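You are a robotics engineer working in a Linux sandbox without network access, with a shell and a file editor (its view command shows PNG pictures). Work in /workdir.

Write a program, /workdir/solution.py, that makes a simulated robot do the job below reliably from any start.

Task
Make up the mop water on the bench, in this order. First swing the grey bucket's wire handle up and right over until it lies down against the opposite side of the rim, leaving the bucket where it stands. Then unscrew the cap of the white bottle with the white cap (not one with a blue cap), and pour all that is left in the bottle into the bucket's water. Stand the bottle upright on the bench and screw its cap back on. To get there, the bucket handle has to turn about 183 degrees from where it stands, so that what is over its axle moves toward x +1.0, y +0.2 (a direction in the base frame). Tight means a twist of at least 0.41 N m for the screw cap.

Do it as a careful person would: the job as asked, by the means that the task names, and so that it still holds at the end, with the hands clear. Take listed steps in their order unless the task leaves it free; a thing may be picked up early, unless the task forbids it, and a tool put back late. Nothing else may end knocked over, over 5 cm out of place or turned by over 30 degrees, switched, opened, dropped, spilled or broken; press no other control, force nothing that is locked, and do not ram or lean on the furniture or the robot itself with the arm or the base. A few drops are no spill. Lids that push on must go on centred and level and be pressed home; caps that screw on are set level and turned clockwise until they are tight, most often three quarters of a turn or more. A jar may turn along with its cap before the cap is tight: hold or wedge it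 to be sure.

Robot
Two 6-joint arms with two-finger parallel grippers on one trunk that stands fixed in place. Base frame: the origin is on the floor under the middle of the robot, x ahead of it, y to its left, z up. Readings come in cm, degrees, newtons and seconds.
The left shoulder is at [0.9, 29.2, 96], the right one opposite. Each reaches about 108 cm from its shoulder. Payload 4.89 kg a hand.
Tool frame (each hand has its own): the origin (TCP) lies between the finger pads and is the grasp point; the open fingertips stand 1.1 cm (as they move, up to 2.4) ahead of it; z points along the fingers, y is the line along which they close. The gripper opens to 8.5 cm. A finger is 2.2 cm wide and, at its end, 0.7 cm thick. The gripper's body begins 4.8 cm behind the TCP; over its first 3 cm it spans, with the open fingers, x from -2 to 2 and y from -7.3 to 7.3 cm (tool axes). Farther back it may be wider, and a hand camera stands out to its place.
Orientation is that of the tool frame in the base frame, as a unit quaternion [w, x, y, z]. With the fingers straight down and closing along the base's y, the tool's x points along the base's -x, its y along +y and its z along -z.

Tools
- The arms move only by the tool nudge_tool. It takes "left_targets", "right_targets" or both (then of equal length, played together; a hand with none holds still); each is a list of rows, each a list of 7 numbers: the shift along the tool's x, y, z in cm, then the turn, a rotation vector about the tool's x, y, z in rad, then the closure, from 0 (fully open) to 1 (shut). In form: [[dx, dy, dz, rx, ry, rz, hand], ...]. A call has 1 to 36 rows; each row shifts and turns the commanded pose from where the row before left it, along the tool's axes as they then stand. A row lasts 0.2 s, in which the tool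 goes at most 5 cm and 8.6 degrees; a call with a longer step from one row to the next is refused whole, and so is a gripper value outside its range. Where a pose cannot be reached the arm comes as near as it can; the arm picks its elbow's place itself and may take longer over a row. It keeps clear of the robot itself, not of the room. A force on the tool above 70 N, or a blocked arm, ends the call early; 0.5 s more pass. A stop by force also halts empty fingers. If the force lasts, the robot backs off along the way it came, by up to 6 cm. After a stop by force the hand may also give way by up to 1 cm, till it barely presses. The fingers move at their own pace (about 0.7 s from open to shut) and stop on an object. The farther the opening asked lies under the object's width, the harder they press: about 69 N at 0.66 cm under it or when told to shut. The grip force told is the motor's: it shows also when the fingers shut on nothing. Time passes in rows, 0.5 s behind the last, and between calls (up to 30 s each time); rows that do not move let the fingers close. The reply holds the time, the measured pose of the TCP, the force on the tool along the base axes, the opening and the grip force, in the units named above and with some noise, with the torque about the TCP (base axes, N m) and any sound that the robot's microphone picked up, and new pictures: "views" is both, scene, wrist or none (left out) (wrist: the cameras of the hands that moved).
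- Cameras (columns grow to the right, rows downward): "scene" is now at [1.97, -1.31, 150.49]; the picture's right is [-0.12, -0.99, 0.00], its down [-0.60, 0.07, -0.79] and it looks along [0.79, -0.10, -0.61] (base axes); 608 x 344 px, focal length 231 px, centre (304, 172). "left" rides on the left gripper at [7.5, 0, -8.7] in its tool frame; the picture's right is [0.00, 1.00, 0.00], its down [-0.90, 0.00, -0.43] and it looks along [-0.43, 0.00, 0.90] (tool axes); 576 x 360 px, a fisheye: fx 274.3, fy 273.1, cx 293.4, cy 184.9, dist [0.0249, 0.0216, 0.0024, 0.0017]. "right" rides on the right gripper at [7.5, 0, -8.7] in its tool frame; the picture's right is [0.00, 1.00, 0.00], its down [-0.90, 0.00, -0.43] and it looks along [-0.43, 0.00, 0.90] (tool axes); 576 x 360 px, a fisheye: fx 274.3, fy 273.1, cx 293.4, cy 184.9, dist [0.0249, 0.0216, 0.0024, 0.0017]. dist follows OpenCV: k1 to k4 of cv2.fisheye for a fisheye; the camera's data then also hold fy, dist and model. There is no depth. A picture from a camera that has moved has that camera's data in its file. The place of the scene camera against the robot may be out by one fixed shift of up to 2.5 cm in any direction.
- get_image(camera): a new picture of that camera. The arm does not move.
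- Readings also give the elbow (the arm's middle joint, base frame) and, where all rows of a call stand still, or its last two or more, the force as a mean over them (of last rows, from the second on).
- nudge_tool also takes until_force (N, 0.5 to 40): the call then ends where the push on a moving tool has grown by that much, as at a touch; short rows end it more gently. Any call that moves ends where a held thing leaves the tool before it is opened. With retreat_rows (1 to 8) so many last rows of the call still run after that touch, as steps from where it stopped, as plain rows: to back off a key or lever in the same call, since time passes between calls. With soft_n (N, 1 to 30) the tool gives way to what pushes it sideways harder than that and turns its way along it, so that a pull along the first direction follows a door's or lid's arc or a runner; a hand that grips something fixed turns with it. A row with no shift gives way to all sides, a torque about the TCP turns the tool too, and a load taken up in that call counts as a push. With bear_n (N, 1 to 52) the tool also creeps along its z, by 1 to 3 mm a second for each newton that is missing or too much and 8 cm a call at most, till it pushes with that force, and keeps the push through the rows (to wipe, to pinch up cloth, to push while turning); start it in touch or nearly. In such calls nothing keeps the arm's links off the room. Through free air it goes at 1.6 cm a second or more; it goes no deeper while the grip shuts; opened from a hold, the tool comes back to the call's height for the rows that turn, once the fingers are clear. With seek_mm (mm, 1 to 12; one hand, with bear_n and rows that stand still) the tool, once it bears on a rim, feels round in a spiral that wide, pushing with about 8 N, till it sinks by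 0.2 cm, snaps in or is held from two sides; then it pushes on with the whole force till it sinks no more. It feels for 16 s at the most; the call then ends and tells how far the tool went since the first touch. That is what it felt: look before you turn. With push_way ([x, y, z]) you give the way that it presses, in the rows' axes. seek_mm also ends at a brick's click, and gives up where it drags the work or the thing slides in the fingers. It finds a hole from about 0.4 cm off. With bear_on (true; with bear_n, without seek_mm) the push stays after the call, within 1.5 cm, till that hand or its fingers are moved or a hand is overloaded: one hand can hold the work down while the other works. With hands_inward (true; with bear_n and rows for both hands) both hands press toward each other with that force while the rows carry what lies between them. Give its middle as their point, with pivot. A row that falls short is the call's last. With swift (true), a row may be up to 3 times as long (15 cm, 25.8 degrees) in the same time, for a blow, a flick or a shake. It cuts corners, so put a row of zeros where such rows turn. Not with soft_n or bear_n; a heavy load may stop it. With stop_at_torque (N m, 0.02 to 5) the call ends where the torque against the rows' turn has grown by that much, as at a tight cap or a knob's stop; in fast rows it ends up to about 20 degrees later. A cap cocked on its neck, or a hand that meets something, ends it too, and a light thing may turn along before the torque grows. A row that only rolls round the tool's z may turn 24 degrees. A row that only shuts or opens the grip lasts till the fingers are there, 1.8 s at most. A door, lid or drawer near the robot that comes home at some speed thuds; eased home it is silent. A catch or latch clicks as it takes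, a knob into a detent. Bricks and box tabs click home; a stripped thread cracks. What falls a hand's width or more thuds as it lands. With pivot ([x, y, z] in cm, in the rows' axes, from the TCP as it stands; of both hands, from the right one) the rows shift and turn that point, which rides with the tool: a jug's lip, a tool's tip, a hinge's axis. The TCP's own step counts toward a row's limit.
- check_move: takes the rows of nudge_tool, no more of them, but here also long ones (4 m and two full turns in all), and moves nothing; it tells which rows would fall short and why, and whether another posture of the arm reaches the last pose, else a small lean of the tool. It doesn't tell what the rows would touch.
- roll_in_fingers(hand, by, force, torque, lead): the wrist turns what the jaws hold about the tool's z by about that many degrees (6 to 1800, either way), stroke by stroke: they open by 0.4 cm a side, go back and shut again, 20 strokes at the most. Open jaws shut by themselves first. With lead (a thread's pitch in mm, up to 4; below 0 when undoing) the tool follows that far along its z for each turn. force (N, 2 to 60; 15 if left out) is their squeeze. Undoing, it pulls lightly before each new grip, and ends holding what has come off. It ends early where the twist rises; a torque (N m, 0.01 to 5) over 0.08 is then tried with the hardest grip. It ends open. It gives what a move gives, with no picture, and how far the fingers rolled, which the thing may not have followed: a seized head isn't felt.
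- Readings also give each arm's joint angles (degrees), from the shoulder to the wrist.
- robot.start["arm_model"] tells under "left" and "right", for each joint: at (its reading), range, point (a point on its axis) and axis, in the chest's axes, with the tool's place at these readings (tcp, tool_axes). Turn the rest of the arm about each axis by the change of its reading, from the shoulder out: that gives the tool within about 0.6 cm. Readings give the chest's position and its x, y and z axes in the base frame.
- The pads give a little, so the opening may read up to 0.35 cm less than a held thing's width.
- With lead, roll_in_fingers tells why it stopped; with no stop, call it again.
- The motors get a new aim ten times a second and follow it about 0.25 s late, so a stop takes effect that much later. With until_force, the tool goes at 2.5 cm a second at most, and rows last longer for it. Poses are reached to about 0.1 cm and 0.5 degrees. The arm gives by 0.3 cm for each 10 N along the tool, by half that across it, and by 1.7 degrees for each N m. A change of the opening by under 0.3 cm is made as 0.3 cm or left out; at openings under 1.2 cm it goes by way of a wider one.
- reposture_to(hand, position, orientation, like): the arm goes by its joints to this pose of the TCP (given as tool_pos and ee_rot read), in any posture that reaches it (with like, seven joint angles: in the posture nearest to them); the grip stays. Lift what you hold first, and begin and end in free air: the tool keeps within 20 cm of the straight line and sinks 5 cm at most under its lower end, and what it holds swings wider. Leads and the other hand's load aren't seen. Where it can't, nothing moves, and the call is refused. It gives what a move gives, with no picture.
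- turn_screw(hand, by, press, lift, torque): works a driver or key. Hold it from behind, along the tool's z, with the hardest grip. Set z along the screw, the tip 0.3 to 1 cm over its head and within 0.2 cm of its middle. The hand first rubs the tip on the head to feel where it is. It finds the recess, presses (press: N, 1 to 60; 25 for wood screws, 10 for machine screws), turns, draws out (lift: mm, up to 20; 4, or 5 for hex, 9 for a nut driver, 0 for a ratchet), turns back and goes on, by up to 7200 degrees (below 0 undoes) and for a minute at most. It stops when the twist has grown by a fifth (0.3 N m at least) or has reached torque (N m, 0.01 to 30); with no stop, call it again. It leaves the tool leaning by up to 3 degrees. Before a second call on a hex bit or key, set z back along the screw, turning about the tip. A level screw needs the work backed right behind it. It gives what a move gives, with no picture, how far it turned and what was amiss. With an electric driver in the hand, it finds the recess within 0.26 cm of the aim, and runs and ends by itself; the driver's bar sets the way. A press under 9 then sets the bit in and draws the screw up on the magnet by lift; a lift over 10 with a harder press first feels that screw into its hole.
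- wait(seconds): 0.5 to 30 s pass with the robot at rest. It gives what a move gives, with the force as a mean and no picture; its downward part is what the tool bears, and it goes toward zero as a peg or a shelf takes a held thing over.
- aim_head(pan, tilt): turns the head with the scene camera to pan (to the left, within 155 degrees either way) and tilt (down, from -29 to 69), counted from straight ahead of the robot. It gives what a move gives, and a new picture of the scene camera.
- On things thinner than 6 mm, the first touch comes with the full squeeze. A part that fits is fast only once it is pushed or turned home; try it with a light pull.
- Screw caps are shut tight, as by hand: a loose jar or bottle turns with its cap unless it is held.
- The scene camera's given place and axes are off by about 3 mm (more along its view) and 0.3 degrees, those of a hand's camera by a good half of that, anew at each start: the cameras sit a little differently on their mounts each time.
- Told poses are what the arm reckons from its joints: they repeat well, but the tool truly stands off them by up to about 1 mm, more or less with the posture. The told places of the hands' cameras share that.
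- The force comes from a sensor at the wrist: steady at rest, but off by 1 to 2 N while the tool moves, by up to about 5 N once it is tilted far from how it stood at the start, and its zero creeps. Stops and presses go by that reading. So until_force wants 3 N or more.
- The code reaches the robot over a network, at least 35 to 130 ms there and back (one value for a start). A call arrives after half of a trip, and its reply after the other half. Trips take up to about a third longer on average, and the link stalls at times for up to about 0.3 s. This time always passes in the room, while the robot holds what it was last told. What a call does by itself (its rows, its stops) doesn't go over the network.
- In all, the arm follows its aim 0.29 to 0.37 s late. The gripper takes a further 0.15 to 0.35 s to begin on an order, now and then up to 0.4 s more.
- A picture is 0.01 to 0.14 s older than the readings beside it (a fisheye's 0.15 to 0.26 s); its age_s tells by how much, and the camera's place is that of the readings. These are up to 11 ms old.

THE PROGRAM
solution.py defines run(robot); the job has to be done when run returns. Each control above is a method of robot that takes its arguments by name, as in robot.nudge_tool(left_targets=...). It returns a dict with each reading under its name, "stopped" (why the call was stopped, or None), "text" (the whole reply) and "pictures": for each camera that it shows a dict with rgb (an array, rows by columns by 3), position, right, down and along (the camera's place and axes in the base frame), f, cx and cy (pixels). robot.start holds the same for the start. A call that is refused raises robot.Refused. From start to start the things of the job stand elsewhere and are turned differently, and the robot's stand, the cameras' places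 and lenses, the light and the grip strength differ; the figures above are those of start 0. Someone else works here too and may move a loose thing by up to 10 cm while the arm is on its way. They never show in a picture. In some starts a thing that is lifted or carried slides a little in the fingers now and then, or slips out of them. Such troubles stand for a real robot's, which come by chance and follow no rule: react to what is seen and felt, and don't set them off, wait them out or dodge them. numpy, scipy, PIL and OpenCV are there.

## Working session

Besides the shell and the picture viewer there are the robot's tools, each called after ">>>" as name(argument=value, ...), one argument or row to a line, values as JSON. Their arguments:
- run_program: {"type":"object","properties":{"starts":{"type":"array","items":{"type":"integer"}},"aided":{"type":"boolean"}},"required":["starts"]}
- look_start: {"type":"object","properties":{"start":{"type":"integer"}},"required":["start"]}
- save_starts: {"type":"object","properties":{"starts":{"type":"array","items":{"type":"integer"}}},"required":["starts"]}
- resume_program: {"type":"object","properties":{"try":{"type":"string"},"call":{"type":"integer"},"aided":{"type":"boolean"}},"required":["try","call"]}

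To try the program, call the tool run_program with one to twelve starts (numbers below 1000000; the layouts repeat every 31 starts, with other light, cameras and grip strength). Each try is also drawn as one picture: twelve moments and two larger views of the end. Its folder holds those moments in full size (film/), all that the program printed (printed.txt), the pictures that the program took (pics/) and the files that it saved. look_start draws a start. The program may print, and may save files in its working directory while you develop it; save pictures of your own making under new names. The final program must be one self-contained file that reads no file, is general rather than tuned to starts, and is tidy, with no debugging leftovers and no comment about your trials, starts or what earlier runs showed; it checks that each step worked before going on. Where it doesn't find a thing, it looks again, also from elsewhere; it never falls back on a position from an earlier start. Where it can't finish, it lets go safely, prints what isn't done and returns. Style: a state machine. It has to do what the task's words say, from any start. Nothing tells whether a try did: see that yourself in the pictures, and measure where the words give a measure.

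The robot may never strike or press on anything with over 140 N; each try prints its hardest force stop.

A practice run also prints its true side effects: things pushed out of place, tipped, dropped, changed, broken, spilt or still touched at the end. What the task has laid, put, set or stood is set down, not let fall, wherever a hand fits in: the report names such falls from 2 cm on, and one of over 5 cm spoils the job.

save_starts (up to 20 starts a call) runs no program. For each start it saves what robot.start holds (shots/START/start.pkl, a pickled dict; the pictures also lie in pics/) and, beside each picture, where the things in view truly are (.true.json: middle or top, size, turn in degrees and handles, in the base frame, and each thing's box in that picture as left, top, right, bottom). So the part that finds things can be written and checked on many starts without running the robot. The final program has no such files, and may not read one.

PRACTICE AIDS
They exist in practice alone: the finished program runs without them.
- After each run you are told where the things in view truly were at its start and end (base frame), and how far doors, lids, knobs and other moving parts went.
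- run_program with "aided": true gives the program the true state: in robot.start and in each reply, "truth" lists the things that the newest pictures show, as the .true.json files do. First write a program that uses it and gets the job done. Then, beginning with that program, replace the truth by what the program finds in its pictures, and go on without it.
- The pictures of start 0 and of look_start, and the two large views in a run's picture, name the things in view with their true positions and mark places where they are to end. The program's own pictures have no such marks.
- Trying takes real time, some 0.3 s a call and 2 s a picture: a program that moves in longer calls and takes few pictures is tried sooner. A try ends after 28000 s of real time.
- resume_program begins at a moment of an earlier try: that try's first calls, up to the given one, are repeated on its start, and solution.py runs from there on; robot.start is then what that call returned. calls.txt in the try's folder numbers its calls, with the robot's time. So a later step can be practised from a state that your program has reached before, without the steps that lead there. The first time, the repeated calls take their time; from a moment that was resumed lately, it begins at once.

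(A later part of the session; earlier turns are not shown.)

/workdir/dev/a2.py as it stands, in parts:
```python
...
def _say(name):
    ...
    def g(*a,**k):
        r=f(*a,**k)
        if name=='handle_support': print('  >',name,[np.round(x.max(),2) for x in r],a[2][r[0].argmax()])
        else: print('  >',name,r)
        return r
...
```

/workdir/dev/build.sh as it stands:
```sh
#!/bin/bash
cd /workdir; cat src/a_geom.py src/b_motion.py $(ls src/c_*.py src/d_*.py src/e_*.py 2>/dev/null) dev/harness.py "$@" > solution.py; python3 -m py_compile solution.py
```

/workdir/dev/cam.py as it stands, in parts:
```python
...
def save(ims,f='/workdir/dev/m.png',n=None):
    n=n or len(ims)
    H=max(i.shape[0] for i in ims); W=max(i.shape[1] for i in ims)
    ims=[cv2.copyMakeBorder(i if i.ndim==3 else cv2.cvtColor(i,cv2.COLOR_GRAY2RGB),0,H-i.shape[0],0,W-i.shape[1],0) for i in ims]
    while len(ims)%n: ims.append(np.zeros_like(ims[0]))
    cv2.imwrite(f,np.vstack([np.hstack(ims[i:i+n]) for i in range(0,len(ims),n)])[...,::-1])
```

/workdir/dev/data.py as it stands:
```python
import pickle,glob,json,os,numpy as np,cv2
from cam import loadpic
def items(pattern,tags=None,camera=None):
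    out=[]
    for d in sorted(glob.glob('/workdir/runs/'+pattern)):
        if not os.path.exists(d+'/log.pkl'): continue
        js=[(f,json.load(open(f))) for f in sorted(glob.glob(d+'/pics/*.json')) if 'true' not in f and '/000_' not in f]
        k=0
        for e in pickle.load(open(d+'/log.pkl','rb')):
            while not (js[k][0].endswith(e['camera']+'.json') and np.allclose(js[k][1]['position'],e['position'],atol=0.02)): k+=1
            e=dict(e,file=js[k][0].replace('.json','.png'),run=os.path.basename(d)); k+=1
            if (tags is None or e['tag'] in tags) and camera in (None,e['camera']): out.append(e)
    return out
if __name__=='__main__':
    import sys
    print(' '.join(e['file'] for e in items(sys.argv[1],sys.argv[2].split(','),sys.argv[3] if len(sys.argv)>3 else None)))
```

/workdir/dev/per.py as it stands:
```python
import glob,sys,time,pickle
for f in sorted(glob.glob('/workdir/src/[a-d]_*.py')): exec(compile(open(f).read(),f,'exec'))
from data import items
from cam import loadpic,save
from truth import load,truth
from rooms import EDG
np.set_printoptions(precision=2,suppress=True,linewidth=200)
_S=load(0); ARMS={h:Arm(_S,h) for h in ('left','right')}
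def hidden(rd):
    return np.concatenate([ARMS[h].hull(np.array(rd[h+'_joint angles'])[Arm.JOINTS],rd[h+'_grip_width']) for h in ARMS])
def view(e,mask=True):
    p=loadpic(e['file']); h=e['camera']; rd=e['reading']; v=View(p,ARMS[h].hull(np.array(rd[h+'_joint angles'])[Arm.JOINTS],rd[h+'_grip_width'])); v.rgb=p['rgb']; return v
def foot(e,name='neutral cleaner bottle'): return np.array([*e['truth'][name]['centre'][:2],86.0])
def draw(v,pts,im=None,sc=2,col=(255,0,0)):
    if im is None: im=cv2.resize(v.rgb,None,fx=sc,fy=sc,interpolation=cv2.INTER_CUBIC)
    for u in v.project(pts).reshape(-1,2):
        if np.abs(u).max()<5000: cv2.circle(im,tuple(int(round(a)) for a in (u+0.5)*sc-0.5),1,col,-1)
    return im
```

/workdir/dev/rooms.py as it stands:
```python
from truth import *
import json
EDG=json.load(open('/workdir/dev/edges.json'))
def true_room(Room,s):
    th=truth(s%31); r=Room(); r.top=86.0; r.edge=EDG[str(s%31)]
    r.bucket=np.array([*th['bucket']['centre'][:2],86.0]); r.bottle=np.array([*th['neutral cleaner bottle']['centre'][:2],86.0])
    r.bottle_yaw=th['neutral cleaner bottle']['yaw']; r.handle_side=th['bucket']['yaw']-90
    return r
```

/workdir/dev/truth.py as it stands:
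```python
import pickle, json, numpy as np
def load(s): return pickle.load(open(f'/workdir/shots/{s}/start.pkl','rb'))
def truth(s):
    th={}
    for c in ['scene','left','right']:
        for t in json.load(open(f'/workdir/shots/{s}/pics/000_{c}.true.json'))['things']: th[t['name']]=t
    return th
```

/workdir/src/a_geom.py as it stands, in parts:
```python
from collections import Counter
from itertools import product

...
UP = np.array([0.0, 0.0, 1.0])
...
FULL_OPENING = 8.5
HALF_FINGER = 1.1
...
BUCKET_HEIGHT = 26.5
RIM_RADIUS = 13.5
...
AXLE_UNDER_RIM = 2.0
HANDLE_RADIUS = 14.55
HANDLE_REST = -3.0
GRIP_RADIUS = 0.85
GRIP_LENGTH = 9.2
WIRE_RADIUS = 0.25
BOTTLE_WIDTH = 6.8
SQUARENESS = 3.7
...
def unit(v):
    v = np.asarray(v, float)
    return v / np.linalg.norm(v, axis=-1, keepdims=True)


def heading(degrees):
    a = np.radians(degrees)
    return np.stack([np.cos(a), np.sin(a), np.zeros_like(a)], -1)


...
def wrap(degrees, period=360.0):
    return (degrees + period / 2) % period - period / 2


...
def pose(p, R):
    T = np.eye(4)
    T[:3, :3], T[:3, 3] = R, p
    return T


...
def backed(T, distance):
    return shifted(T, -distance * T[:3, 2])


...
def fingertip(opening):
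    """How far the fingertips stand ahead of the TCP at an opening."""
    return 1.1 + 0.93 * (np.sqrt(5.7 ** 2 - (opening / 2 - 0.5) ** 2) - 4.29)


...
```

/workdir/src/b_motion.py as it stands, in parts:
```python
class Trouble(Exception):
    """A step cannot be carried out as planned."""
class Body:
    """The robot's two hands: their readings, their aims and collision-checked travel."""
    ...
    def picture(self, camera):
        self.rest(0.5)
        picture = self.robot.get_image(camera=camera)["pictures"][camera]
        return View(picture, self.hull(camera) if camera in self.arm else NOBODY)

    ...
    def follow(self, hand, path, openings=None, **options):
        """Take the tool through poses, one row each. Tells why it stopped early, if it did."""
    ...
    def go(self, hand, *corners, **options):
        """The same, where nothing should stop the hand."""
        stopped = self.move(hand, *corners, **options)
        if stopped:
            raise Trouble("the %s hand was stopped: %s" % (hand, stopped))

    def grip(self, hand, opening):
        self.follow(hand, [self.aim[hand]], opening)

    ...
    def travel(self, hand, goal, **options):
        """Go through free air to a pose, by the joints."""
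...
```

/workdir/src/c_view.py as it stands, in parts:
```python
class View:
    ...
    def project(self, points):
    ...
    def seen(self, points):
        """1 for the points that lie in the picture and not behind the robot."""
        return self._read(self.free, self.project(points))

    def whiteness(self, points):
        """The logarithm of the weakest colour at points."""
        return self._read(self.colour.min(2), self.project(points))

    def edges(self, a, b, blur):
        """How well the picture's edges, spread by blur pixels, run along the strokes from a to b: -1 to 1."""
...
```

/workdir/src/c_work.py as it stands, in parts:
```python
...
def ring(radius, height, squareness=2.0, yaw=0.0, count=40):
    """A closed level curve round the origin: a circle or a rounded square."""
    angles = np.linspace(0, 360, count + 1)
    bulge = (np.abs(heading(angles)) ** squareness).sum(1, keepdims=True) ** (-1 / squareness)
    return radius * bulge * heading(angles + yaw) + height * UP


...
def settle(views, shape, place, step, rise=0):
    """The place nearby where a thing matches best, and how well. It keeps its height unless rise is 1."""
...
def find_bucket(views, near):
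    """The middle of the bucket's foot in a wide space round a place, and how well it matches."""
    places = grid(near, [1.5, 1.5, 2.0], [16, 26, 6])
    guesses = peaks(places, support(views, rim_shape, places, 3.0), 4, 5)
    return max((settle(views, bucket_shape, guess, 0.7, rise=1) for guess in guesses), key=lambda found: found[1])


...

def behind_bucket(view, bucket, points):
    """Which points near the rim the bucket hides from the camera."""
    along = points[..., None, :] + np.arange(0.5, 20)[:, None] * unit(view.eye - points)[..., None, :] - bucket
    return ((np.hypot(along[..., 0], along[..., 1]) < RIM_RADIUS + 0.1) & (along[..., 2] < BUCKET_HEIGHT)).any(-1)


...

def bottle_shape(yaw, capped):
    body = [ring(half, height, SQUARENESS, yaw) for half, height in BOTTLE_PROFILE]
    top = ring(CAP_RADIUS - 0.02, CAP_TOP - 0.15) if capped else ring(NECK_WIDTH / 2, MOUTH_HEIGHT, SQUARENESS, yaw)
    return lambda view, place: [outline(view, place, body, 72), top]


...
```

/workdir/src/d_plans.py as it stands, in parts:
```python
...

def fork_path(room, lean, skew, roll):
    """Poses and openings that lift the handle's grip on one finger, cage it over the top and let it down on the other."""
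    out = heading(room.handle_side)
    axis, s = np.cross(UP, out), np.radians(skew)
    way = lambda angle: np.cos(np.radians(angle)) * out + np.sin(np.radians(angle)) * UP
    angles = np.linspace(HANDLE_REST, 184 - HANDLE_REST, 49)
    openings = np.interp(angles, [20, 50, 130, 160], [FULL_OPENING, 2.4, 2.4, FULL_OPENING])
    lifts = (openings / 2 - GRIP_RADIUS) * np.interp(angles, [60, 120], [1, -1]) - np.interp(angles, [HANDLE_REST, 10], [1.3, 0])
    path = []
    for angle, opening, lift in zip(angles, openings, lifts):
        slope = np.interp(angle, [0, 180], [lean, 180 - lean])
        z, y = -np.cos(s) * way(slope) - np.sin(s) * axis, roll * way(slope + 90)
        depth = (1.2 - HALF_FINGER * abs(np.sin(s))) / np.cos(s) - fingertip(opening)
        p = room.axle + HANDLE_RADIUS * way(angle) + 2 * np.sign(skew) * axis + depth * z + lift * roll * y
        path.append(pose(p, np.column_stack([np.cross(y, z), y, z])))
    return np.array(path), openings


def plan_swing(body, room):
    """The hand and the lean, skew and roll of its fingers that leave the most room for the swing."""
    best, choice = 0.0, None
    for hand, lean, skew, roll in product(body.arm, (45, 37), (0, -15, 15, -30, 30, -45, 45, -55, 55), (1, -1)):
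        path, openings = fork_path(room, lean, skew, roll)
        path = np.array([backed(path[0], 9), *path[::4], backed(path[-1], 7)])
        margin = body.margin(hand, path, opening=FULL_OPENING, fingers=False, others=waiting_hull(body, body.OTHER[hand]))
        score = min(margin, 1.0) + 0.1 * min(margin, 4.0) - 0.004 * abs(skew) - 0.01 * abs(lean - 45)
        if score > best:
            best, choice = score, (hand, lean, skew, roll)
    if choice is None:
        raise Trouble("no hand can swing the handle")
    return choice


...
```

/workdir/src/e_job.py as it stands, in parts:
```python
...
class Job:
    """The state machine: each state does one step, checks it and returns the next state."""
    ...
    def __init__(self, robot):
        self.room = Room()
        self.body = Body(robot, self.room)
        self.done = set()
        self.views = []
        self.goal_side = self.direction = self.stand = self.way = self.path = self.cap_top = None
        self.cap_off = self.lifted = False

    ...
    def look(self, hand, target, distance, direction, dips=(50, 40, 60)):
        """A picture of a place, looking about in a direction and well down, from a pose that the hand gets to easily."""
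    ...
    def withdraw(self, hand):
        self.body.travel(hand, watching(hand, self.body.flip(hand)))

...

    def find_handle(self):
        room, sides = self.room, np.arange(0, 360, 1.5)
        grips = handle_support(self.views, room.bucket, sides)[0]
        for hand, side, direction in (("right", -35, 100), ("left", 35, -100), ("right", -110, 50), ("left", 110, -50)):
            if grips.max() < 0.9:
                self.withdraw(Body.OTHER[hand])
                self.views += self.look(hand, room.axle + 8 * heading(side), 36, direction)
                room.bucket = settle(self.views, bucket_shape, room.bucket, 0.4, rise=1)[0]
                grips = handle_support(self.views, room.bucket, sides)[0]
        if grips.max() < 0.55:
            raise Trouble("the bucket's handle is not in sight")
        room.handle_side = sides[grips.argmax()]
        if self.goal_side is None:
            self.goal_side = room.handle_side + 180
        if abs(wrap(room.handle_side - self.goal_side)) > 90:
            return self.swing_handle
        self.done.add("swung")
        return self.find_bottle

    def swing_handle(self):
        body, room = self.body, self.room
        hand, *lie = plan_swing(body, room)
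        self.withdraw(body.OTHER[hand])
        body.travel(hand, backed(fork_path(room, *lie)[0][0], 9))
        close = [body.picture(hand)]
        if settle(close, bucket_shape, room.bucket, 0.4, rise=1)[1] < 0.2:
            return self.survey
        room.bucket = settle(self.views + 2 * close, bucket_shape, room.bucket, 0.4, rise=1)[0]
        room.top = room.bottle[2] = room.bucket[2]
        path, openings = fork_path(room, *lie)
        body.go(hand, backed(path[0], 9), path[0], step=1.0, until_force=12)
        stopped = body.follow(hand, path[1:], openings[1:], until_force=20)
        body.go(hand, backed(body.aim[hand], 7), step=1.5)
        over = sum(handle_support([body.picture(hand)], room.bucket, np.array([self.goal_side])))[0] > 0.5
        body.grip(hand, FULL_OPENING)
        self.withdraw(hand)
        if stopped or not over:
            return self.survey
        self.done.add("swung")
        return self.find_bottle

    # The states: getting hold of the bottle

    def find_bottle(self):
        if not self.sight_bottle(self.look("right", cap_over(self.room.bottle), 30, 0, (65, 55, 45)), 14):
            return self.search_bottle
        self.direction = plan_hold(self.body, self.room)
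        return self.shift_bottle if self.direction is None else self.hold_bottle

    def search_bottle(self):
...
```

```bash
cd /workdir; cut -c1-260 runs/018_start108/printed.txt | head -40
```

```text
===== survey
   #1 nudge  t=2.0 Lx6 p=[45.59,19.38,139.31] F=[0.3,1.3,-0.6] T=[-0.18,0.0,-0.12] w=8.51 g=0.1 q=[8,-14,0,74,84,82,-17]
   #3 get_i {'camera': 'left'} t=None
   #4 nudge  t=5.3 Rx6 p=[45.62,-19.4,139.3] F=[0.6,1.3,1.1] T=[-0.25,0.11,-0.07] w=8.51 g=0.2 q=[8,-14,0,74,84,82,-17]
   #6 get_i {'camera': 'right'} t=None
  > find_bucket (array([61.92, 18.7 , 85.74]), np.float64(0.5770589240863871))
  > find_edge 47.17
  > find_bottle (array([ 54.86, -28.97,  85.74]), np.float64(25.5), np.float64(0.36139138889284134))
===== find_handle
  > handle_support [np.float64(0.22), np.float64(0.89)] 244.5
   #7 nudge  t=14.0 Lx13 p=[37.43,53.93,138.93] F=[0.0,0.4,-0.1] T=[0.01,-0.03,-0.06] w=8.51 g=0.1 q=[-71,-9,0,62,20,59,-142]
   #8 nudge  t=16.8 Rx10 p=[66.28,1.74,133.22] F=[-0.3,1.7,1.3] T=[-0.31,-0.03,-0.03] w=8.51 g=0.1 q=[18,33,0,24,70,67,-59]
   #10 get_i {'camera': 'right'} t=None
  > settle 3 (array([61.92, 18.61, 85.74]), np.float64(0.5968135387370852))
  > handle_support [np.float64(0.35), np.float64(1.35)] 330.0
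   #11 nudge  t=27.7 Rx25 p=[37.44,-53.89,138.85] F=[0.4,1.5,3.3] T=[-0.45,0.16,-0.04] w=8.51 g=0.1 q=[-71,-9,0,62,20,59,-142]
   #12 nudge  t=30.9 Lx12 p=[66.32,35.55,133.26] F=[-1.1,0.8,-0.3] T=[-0.11,-0.14,0.03] w=8.51 g=0.1 q=[-17,18,0,43,57,64,-98]
   #14 get_i {'camera': 'left'} t=None
  > settle 4 (array([61.92, 18.61, 85.81]), np.float64(0.5956961859960015))
  > handle_support [np.float64(0.37), np.float64(2.08)] 330.0
   #15 nudge  t=40.3 Lx12 p=[37.36,53.97,138.8] F=[0.2,1.2,-0.5] T=[-0.1,-0.01,-0.11] w=8.51 g=0.1 q=[-71,-9,0,62,19,59,-142]
   #16 nudge  t=45.5 Rx22 p=[51.1,1.47,133.3] F=[0.6,0.9,0.8] T=[-0.16,0.08,0.0] w=8.51 g=0.0 q=[28,6,0,65,95,81,-20]
   #18 get_i {'camera': 'right'} t=None
  > settle 5 (array([61.99, 18.61, 85.88]), np.float64(0.6076264542342332))
  > handle_support [np.float64(1.24), np.float64(2.2)] 180.0
===== swing_handle
swing_handle: no hand can swing the handle
   #19 get_i {'camera': 'scene'} t=None
   #20 get_i {'camera': 'left'} t=None
   #21 get_i {'camera': 'right'} t=None
===== recover
   #22 nudge  t=54.9 Rx1 p=[51.07,1.45,133.31] F=[0.3,1.4,1.1] T=[-0.25,0.05,-0.04] w=8.51 g=0.1 q=[28,6,0,66,96,80,-20]
   #23 nudge  t=55.9 Lx1 p=[37.39,53.96,138.79] F=[-0.4,0.8,-0.5] T=[-0.08,-0.1,-0.05] w=8.51 g=0.0 q=[-71,-9,0,62,19,60,-142]
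   #24 nudge  t=57.1 Lx2 p=[37.39,53.96,138.79] F=[-0.5,0.3,-1.1] T=[-0.08,-0.13,-0.02] w=8.51 g=0.2 q=[-71,-9,0,62,19,60,-142]
===== survey
   #25 nudge  t=60.5 Lx13 p=[45.62,19.37,139.28] F=[-0.1,1.7,0.4] T=[-0.19,0.02,-0.1] w=8.51 g=0.0 q=[8,-14,0,74,84,82,-17]
   #27 get_i {'camera': 'left'} t=None
   #28 nudge  t=63.9 Rx7 p=[45.61,-19.41,139.23] F=[0.1,1.4,0.9] T=[-0.23,0.03,-0.09] w=8.51 g=0.1 q=[8,-15,0,74,85,82,-17]
   #30 get_i {'camera': 'right'} t=None
  > find_bucket (array([61.92, 18.7 , 85.74]), np.float64(0.5743333641411682))
```

View /workdir/runs/018_start124/film.png

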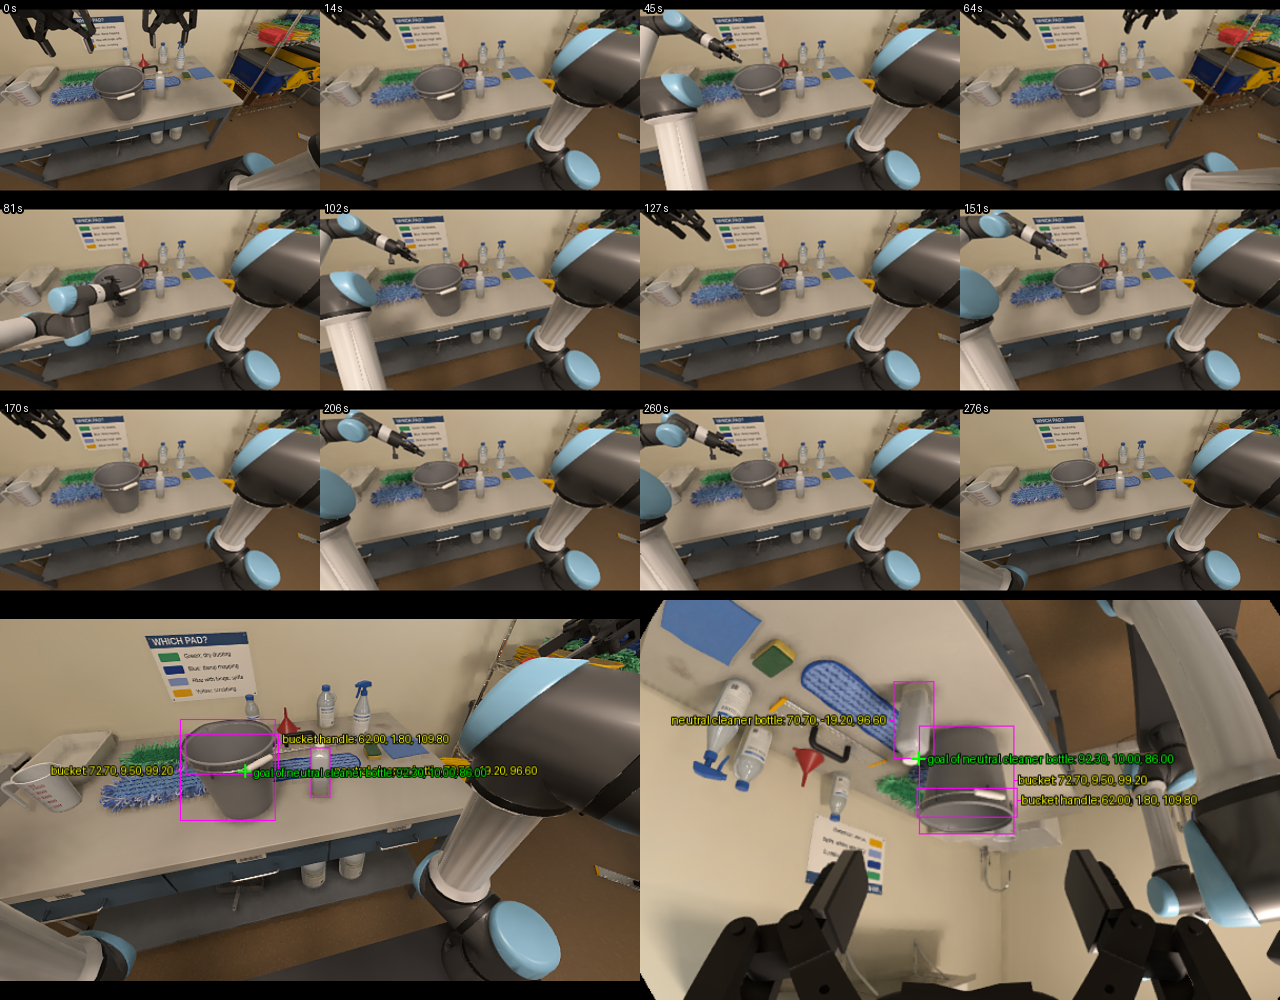

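```bash
cd /workdir; cat dev/cat.py; ls runs/018_start124/pics | head -20; ls runs/018_start108/pics | head -24
```

```text
import sys, cv2, numpy as np
# usage: cat.py scale ncol files...
sc=float(sys.argv[1]); n=int(sys.argv[2]); ims=[]
for f in sys.argv[3:]:
    crop=None
    if '@' in f: f,c=f.split('@'); crop=[int(a) for a in c.split(',')]
    im=cv2.imread(f)
    if crop: im=im[crop[1]:crop[3],crop[0]:crop[2]]
    im=cv2.resize(im,None,fx=sc,fy=sc,interpolation=cv2.INTER_CUBIC)
    cv2.putText(im,'/'.join(f.split('/')[-3:]).replace('pics/',''),(3,14),0,0.5,(0,255,255),1)
    ims.append(im)
H=max(i.shape[0] for i in ims); W=max(i.shape[1] for i in ims)
ims=[cv2.copyMakeBorder(i,0,H-i.shape[0],0,W-i.shape[1],0) for i in ims]
while len(ims)%n: ims.append(np.zeros_like(ims[0]))
cv2.imwrite('/workdir/dev/m.png',np.vstack([np.hstack(ims[i:i+n]) for i in range(0,len(ims),n)]))
000_left.json
000_left.png
000_right.json
000_right.png
000_scene.json
000_scene.png
003_left.json
003_left.png
007_right.json
007_right.png
013_left.json
013_left.png
021_left.json
021_left.png
027_left.json
027_left.png
031_right.json
031_right.png
036_left.json
036_left.png
000_left.json
000_left.png
000_right.json
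000_right.png
000_scene.json
000_scene.png
003_left.json
003_left.png
007_right.json
007_right.png
012_right.json
012_right.png
017_left.json
017_left.png
023_right.json
023_right.png
024_scene.json
024_scene.png
025_left.json
025_left.png
026_right.json
026_right.png
033_left.json
033_left.png
```

```bash
cd /workdir; p=runs/018_start108/pics; q=runs/018_start124/pics; python3 dev/cat.py 1.1 3 $p/012_right.png $p/017_left.png $p/023_right.png $p/007_right.png $q/013_left.png $q/021_left.png; grep -h -A1 "find_bucket\|settle" runs/018_start1{00,18}/printed.txt | grep ">" | cut -c1-150;  grep -h "until_force': [12][02]}" runs/018_start1{00,18}/printed.txt | cut -c1-220
```

```text
  > find_bucket (array([56.38, 10.28, 85.22]), np.float64(0.6033215462457814))
  > find_edge 42.88
  > settle 1 (array([56.05,  9.85, 86.12]), np.float64(0.599941431906908))
  > settle 4 (array([56.13,  9.98, 86.01]), np.float64(0.5628918427343907))
  > find_bucket (array([56.58, 10.22, 85.68]), np.float64(0.597461252258479))
  > find_edge 42.83
  > settle 1 (array([56.02, 10.15, 86.15]), np.float64(0.6022206635031702))
  > settle 4 (array([56.18, 10.29, 86.01]), np.float64(0.5630674953775874))
  > find_bucket (array([60.84,  8.04, 85.86]), np.float64(0.6343461330488155))
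  > find_edge 47.339999999999996
  > settle 1 (array([61.4 ,  6.86, 85.86]), np.float64(0.5382435250089045))
  > settle 4 (array([60.95,  8.04, 86.09]), np.float64(0.5666944469958685))
   #11 nudge {'until_force': 12} t=23.0 Lx10 p=[53.34,-3.06,111.34] F=[-1.5,-1.1,2.4] T=[-0.12,-0.09,-0.1] w=8.51 g=0.2 q=[46,34,0,56,68,132,46]
   #12 nudge {'until_force': 20} t=37.5 Lx36 p=[54.32,20.47,121.61] F=[1.1,-0.3,-0.5] T=[0.0,0.1,-0.07] w=4.32 g=0.0 q=[-3,-9,0,96,100,65,1]
   #13 nudge {'until_force': 20} t=42.4 Lx12 p=[54.65,22.17,111.29] F=[2.1,-0.1,-0.1] T=[-0.02,0.16,-0.22] w=8.35 g=0.1 q=[-14,-9,0,115,110,44,-9]
   #29 nudge {'until_force': 12} t=75.7 Lx10 p=[53.18,-2.62,111.3] F=[-1.3,-0.7,2.1] T=[-0.13,-0.08,-0.1] w=8.35 g=0.1 q=[46,32,0,59,70,133,44]
   #30 nudge {'until_force': 20} t=90.1 Lx36 p=[54.78,20.8,121.64] F=[1.0,0.4,0.3] T=[0.07,0.1,-0.03] w=4.32 g=0.2 q=[-3,-8,0,95,99,64,-2]
   #31 nudge {'until_force': 20} t=95.0 Lx12 p=[55.19,22.54,111.31] F=[1.6,-0.2,-0.6] T=[-0.07,0.11,-0.17] w=8.35 g=0.1 q=[-14,-7,0,113,108,43,-12]
   #65 nudge {'until_force': 12} t=193.3 Rx7 p=[58.17,-29.41,111.55] F=[0.1,-1.0,-0.3] T=[0.14,0.0,0.0] w=3.37 g=77.8 q=[-1,4,0,90,94,90,-152]
   #11 nudge {'until_force': 12} t=22.8 Lx10 p=[47.47,8.59,111.61] F=[-1.5,2.8,-0.1] T=[-0.13,-0.03,-0.09] w=8.52 g=0.0 q=[9,-12,0,136,178,58,-76]
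   #12 nudge {'until_force': 20} t=37.3 Lx36 p=[70.8,12.49,121.65] F=[1.5,1.3,-2.8] T=[-0.31,0.23,-0.03] w=4.37 g=0.9 q=[-1,30,0,48,60,43,-82]
   #13 nudge {'until_force': 20} t=42.1 Lx12 p=[72.79,11.97,111.48] F=[1.5,0.3,-2.6] T=[-0.24,0.34,-0.13] w=8.4 g=0.1 q=[-2,44,0,41,45,41,-84]
   #62 nudge {'until_force': 12} t=164.7 Rx7 p=[58.59,-27.74,111.5] F=[0.2,-0.2,-1.0] T=[0.03,0.02,-0.01] w=3.36 g=58.6 q=[1,5,0,88,93,90,-153]
```

View /workdir/dev/m.png

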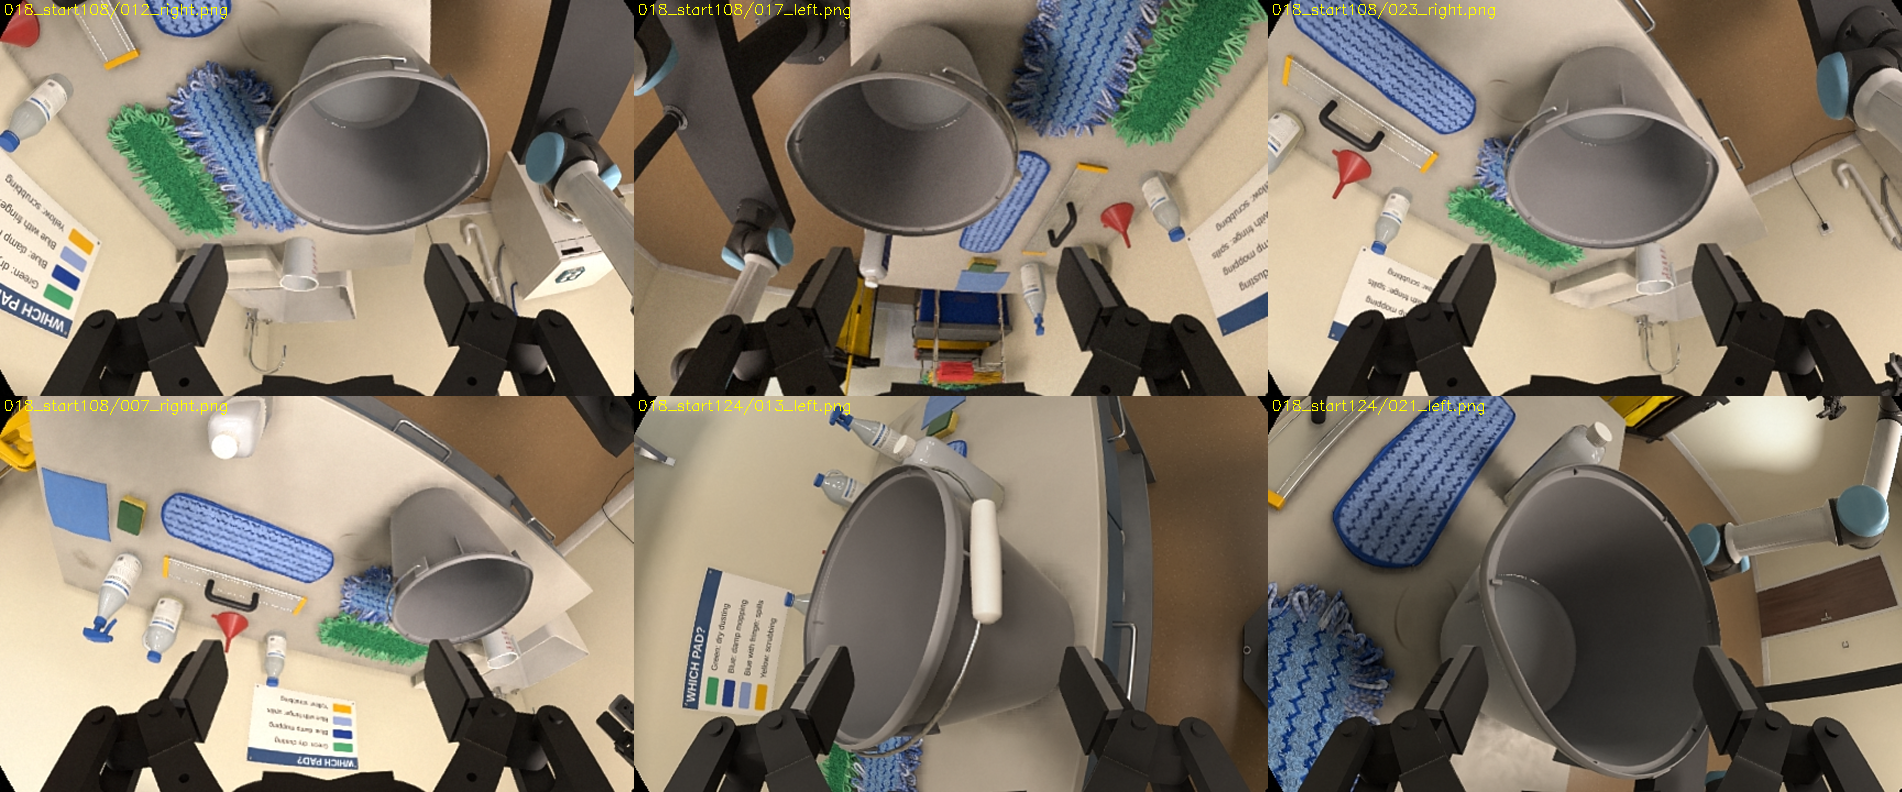

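```bash
cd /workdir; python3 - <<'E'
s=open('src/c_work.py').read()
a=s.index('def behind_bucket'); b=s.index('def bottle_shape')
s=s[:a]+'''def behind_rim(view, bucket, points):
    """Which points the bucket hides from the camera, or shows so near its lip and spout that these could pass for them."""
    along = points[..., None, :] + np.arange(0.5, 20, 0.7)[:, None] * unit(view.eye - points)[..., None, :] - bucket
    under = BUCKET_HEIGHT - along[..., 2]
    return ((np.hypot(along[..., 0], along[..., 1]) < RIM_RADIUS + np.where(under < 0.8, 1.3, 0.1)) & (under > -0.3)).any(-1)


def grip_support(views, bucket, sides):
    """How plainly the handle's white grip shows, lying on each of the sides, in the view that shows it best."""
    out = heading(sides)[:, None]
    axis, scores = np.cross(UP, out), []
    middle = bucket + HANDLE_RADIUS * out + (BUCKET_HEIGHT - AXLE_UNDER_RIM + HANDLE_RADIUS * np.radians(HANDLE_REST)) * UP
    core = middle + np.linspace(-0.47, 0.47, 14)[:, None] * GRIP_LENGTH * axis
    for view in views:
        across = GRIP_RADIUS * unit(np.cross(axis, view.eye - core))
        shown = view.seen(core) * ~behind_rim(view, bucket, core)
        for line in (core + slack * across for slack in np.linspace(-0.7, 0.7, 9)):
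            white = np.min([view.whiteness(line + s * across) for s in (-0.5, 0, 0.5)], 0)
            flanks = [np.clip(white - view.whiteness(line + s * across), -0.3, 0.3) for s in (-1.5, 1.5)]
            borders = [view.edges(at - 0.2 * axis, at + 0.2 * axis, 1.0) for at in (line - across, line + across)]
            scores.append((shown * ((np.minimum(*flanks) + np.mean(flanks, 0)) / 0.6 + np.minimum(*borders))).mean(1))
    return np.max(scores, 0)


'''+s[b:]
open('src/c_work.py','w').write(s)
s=open('src/a_geom.py').read().replace("WIRE_RADIUS = 0.25\n","")
open('src/a_geom.py','w').write(s)

s=open('src/d_plans.py').read()
a=s.index('def fork_path'); b=s.index('def plan_swing')
s=s[:a]+'''def fork_path(room, lean, skew, roll, overlap=1.2):
    """Poses and openings that slip one finger under the handle's grip with its tip overlap beyond the middle,
    lift the grip on it, cage it over the top and let it down on the other finger."""
    out = heading(room.handle_side)
    axis, s = np.cross(UP, out), np.radians(skew)
    way = lambda angle: np.cos(np.radians(angle)) * out + np.sin(np.radians(angle)) * UP
    angles = np.append([HANDLE_REST] * 2, np.linspace(HANDLE_REST, 184 - HANDLE_REST, 49))
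    openings = np.interp(angles, [20, 50, 130, 160], [FULL_OPENING, 2.4, 2.4, FULL_OPENING])
    lifts = (openings / 2 - GRIP_RADIUS) * np.interp(angles, [60, 120], [1, -1])
    lifts[:2] -= [1.2, 0.6]
    path = []
    for angle, opening, lift in zip(angles, openings, lifts):
        slope = np.interp(angle, [0, 180], [lean, 180 - lean])
        z, y = -np.cos(s) * way(slope) - np.sin(s) * axis, roll * way(slope + 90)
        depth = (overlap - HALF_FINGER * abs(np.sin(s))) / np.cos(s) - fingertip(opening)
        p = room.axle + HANDLE_RADIUS * way(angle) + 2 * np.sign(skew) * axis + depth * z + lift * roll * y
        path.append(pose(p, np.column_stack([np.cross(y, z), y, z])))
    return np.array(path), openings


'''+s[b:]
s=s.replace("*path[::4], backed(path[-1], 7)]","path[0], *path[6::4], backed(path[-1], 7)]")
open('src/d_plans.py','w').write(s)

s=open('src/e_job.py').read()
a=s.index('    def find_handle'); b=s.index('    # The states: getting hold')
s=s[:a]+'''    def find_handle(self):
        """See on which side the handle lies. Where the rim hides it, look from further round."""
        room, sides = self.room, np.arange(0, 360, 1.5)
        scores = grip_support(self.views, room.bucket, sides)
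        for hand, side, direction in (("right", -20, 80), ("left", 20, -80), ("right", -110, 20), ("left", 110, -20)):
            if scores.max() < 0.9:
                self.withdraw(Body.OTHER[hand])
                views = self.look(hand, room.axle + 24 * heading(side), 28, direction, (55, 45, 65))
                scores = np.maximum(scores, grip_support(views, room.bucket, sides)) if views else scores
        if scores.max() < 0.65:
            raise Trouble("the bucket's handle is not in sight")
        room.handle_side = sides[scores.argmax()]
        if self.goal_side is None:
            self.goal_side = room.handle_side + 180
        if abs(wrap(room.handle_side - self.goal_side)) > 90:
            return self.swing_handle
        self.done.add("swung")
        return self.find_bottle

    def swing_handle(self):
        body, room = self.body, self.room
        hand, *lie = plan_swing(body, room)
        self.withdraw(body.OTHER[hand])
        body.travel(hand, backed(fork_path(room, *lie)[0][0], 9))
        close = [body.picture(hand)]
        if settle(close, bucket_shape, room.bucket, 0.4, rise=1)[1] < 0.2:
            return self.survey
        room.bucket = settle(self.views + close, bucket_shape, room.bucket, 0.4, rise=1)[0]
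        path, openings = fork_path(room, *lie, overlap=next(self.overlaps))
        body.go(hand, backed(path[0], 9), path[0], step=1.0, until_force=6)
        for part, force in ((slice(1, 12), 7), (slice(12, 31), 12), (slice(31, None), 12)):
            if body.follow(hand, path[part], openings[part], until_force=force):
                break
        body.go(hand, backed(body.aim[hand], 7), step=1.5)
        body.grip(hand, FULL_OPENING)
        return self.survey

'''+s[b:]
s=s.replace("        self.views = []\n        self.goal_side","        self.views, self.overlaps = [], cycle((1.2, 1.7, 0.8))\n        self.goal_side")
open('src/e_job.py','w').write(s)
s=open('src/a_geom.py').read().replace("from itertools import product","from itertools import cycle, product")
open('src/a_geom.py','w').write(s)
s=open('dev/a2.py').read().replace("if name=='handle_support': print('  >',name,[np.round(x.max(),2) for x in r],a[2][r[0].argmax()])","if name=='grip_support': print('  >',name,np.round(r.max(),2),a[2][r.argmax()])").replace("'handle_support'","'grip_support'")
open('dev/a2.py','w').write(s)
E
cat > dev/v11.py <<'E'
from per import *
sides=np.arange(0,360,1.5)
for r,b,ts in (('018_start108',[61.92,18.61,85.8],-13),('018_start124',[62.2,6.7,85.84],191)):
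    for e in items(r)[:5]:
        if e['camera']=='scene': continue
        g=grip_support([view(e)],np.array(b),sides); print(r,e['tag'],e['camera'],sides[g.argmax()],round(g.max(),2),round(g[np.abs(wrap(sides-ts))>25].max(),2))
E
cd dev; python3 v11.py; cat p1.py | head -30
```

```text
018_start108 survey left 214.5 0.08 0.08
018_start108 survey right 325.5 0.14 0.05
018_start108 find_handle right 345.0 0.31 0.0
018_start108 find_handle left 124.5 0.13 0.13
018_start108 find_handle right 181.5 1.26 1.26
018_start124 survey left 192.0 1.41 0.25
018_start124 survey right 192.0 1.61 0.31
018_start124 swing_handle left 192.0 1.65 0.19
018_start124 swing_handle left 349.5 0.55 0.55
018_start124 survey left 114.0 0.01 0.01
import time,sys
for f in ('a_geom','b_motion','d_plans'): exec(open(f'/workdir/src/{f}.py').read())
from rooms import *
np.set_printoptions(precision=1,suppress=True,linewidth=200)
class Fake:
    def __init__(s,d): s.start=d
def setq(b,h,T,flip):
    q=b.arm[h].inverse(T,flip); b.reading=dict(b.reading); b.reading[h+'_joint angles']=np.insert(q,2,0); assert b.arm[h].ease(q[None])>0,(h,q)
def test(s,room,swing=True):
    b=Body(Fake(load(s)),room); t=time.time(); o=f'{s:2d} B{room.bucket[:2]} b{room.bottle[:2]} e{room.edge:.0f} '; ok=True
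    if swing:
      try:
        c=plan_swing(b,room); path,_=fork_path(room,*c[1:]); o+=f"{str(c):24s} m={b.margin(c[0],path,opening=8.5,fingers=False,others=NOBODY):.1f} "
      except Trouble as e: o+=str(e); ok=False
    setq(b,'left',watching('left',1),1); setq(b,'right',watching('right',1),1)
    try:
        d=plan_hold(b,room)
        if d is None:
            spot,way=plan_shift(b,room); tw=wrap(bearing(way[-1][:3,1])-bearing(way[0][:3,1]))
            o+=f'spot {spot[:2]} dB={np.linalg.norm((spot-room.bucket)[:2]):.0f} pitch {np.degrees(np.arccos(-way[0][2,2])):.0f} tw {tw:.0f} '
            room.bottle=spot; room.bottle_yaw+=tw; d=plan_hold(b,room)
            if d is None: raise Trouble('NO HOLD')
        m,w=station(b,room.bottle,[d]); W,P=plan_pour(b,room,room.bottle,d,w)
        o+=f'hold {d:.0f} m={m[0]:.1f} out {W[1][:2,3]} pour {bearing(P[0][:3,2]):.0f} {np.sign(P[20][1,0]):.0f}'
    except Trouble as e: o+=str(e); ok=False
    return ok,o+f' {time.time()-t:.1f}s'
if __name__=='__main__':
  for s in range(31):
    print(test(s,true_room(Room,s))[1])
```

```bash
cd /workdir/dev; cat > v12.py <<'E'
from per import *
e=[e for e in items('018_start108') if e['camera']!='scene']
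ims=[]
for k,sd in ((4,181.5),(2,345)):
    v=view(e[k]); b=np.array([61.92,18.61,85.8]); o=heading(sd); ax=np.cross(UP,o); mid=b+14.55*o+23.74*UP
    im=draw(v,b+ring(13.5,26.5,count=90),sc=4); draw(v,mid+np.linspace(-4.6,4.6,23)[:,None]*ax,im,4,(0,255,0))
    c=(v.project(mid)*4).astype(int); ims.append(im[c[1]-350:c[1]+350,c[0]-400:c[0]+400])
save(ims)
E
python3 v12.py
```

```text
(no output)
```

View /workdir/dev/m.png

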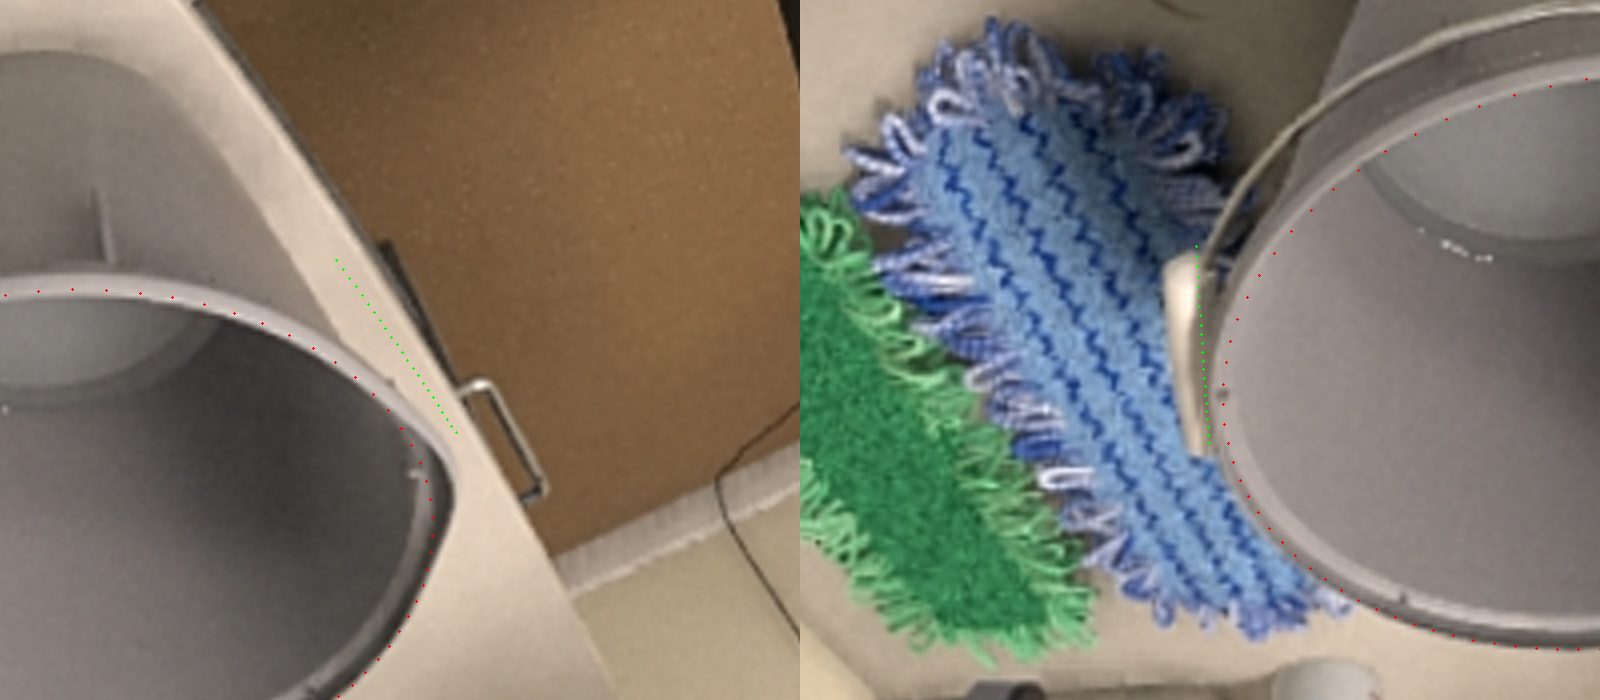

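```bash
cd /workdir; python3 - <<'E'
s=open('src/c_work.py').read()
s=s.replace('''    core = middle + np.linspace(-0.47, 0.47, 14)[:, None] * GRIP_LENGTH * axis
''','''    beyond = np.array([0.58, 0.66, 0.74])
    core = middle + np.concatenate([-beyond, np.linspace(-0.47, 0.47, 14), beyond])[:, None] * GRIP_LENGTH * axis
''')
s=s.replace('''            scores.append((shown * ((np.minimum(*flanks) + np.mean(flanks, 0)) / 0.6 + np.minimum(*borders))).mean(1))
''','''            rod = shown * ((np.minimum(*flanks) + np.mean(flanks, 0)) / 0.6 + np.minimum(*borders))
            runs_on = np.maximum(rod[:, :3].mean(1), rod[:, -3:].mean(1))
            scores.append(rod[:, 3:-3].mean(1) - np.maximum(runs_on - 0.2, 0))
''')
open('src/c_work.py','w').write(s)
E
cd dev; python3 v11.py; cat > v7.py <<'E'
from v3 import *
for r,tb,sv,pre,post in D:
    ts=items(r,['survey'])[1]['truth']['bucket']['yaw']-90
    b0,s0=find_bucket(sv,np.array([66,0,86.]))
    sides=np.arange(0,360,1.5); g=grip_support(sv,b0,sides); k=g.argmax()
    o=np.abs(wrap(sides-ts))>25
    print(f"{r[4:]:8s} {s0:.2f} side {wrap(sides[k]-ts):5.1f} {g[k]:.2f} other {g[o].max():.2f}",flush=True)
E
python3 v7.py; cat a2.py > a3.py; cat >> a3.py <<'E'
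Job.find_bottle=lambda self: None
E
cd ..; dev/build.sh dev/a3.py
```

```text
018_start108 survey left 214.5 0.08 0.08
018_start108 survey right 325.5 0.14 0.05
018_start108 find_handle right 345.0 0.31 0.0
018_start108 find_handle left 124.5 0.13 0.13
018_start108 find_handle right 186.0 0.76 0.76
018_start124 survey left 192.0 1.41 0.25
018_start124 survey right 192.0 1.61 0.31
018_start124 swing_handle left 192.0 1.65 0.19
018_start124 swing_handle left 354.0 0.44 0.44
018_start124 survey left 114.0 0.01 0.01
start2   0.59 side   0.5 1.74 other 0.57
start8   0.62 side   0.5 1.72 other 0.28
start0   0.62 side  -0.5 1.58 other 0.32
start1   0.59 side   1.5 1.75 other 0.38
start15  0.57 side -44.0 0.17 other 0.17
start16  0.63 side   0.0 1.71 other 0.33
start25  0.62 side  -0.5 1.50 other 0.31
start0   0.61 side  -0.5 1.59 other 0.33
start15  0.57 side -44.0 0.17 other 0.17
start8   0.63 side   2.0 1.72 other 0.28
start11  0.59 side   0.0 1.77 other 0.45
start13  0.59 side  -1.5 1.57 other 0.30
start20  0.62 side   1.5 1.74 other 0.23
start22  0.59 side   1.5 1.71 other 0.29
start25  0.61 side  -0.5 1.51 other 0.30
start27  0.61 side   0.5 1.74 other 0.26
start29  0.59 side   1.5 1.75 other 0.40
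start3   0.64 side   1.5 1.74 other 0.29
start36  0.59 side   0.0 1.74 other 0.30
start46  0.55 side 149.5 0.15 other 0.15
start47  0.61 side   1.5 1.72 other 0.37
start9   0.57 side   2.0 1.72 other 0.48
```

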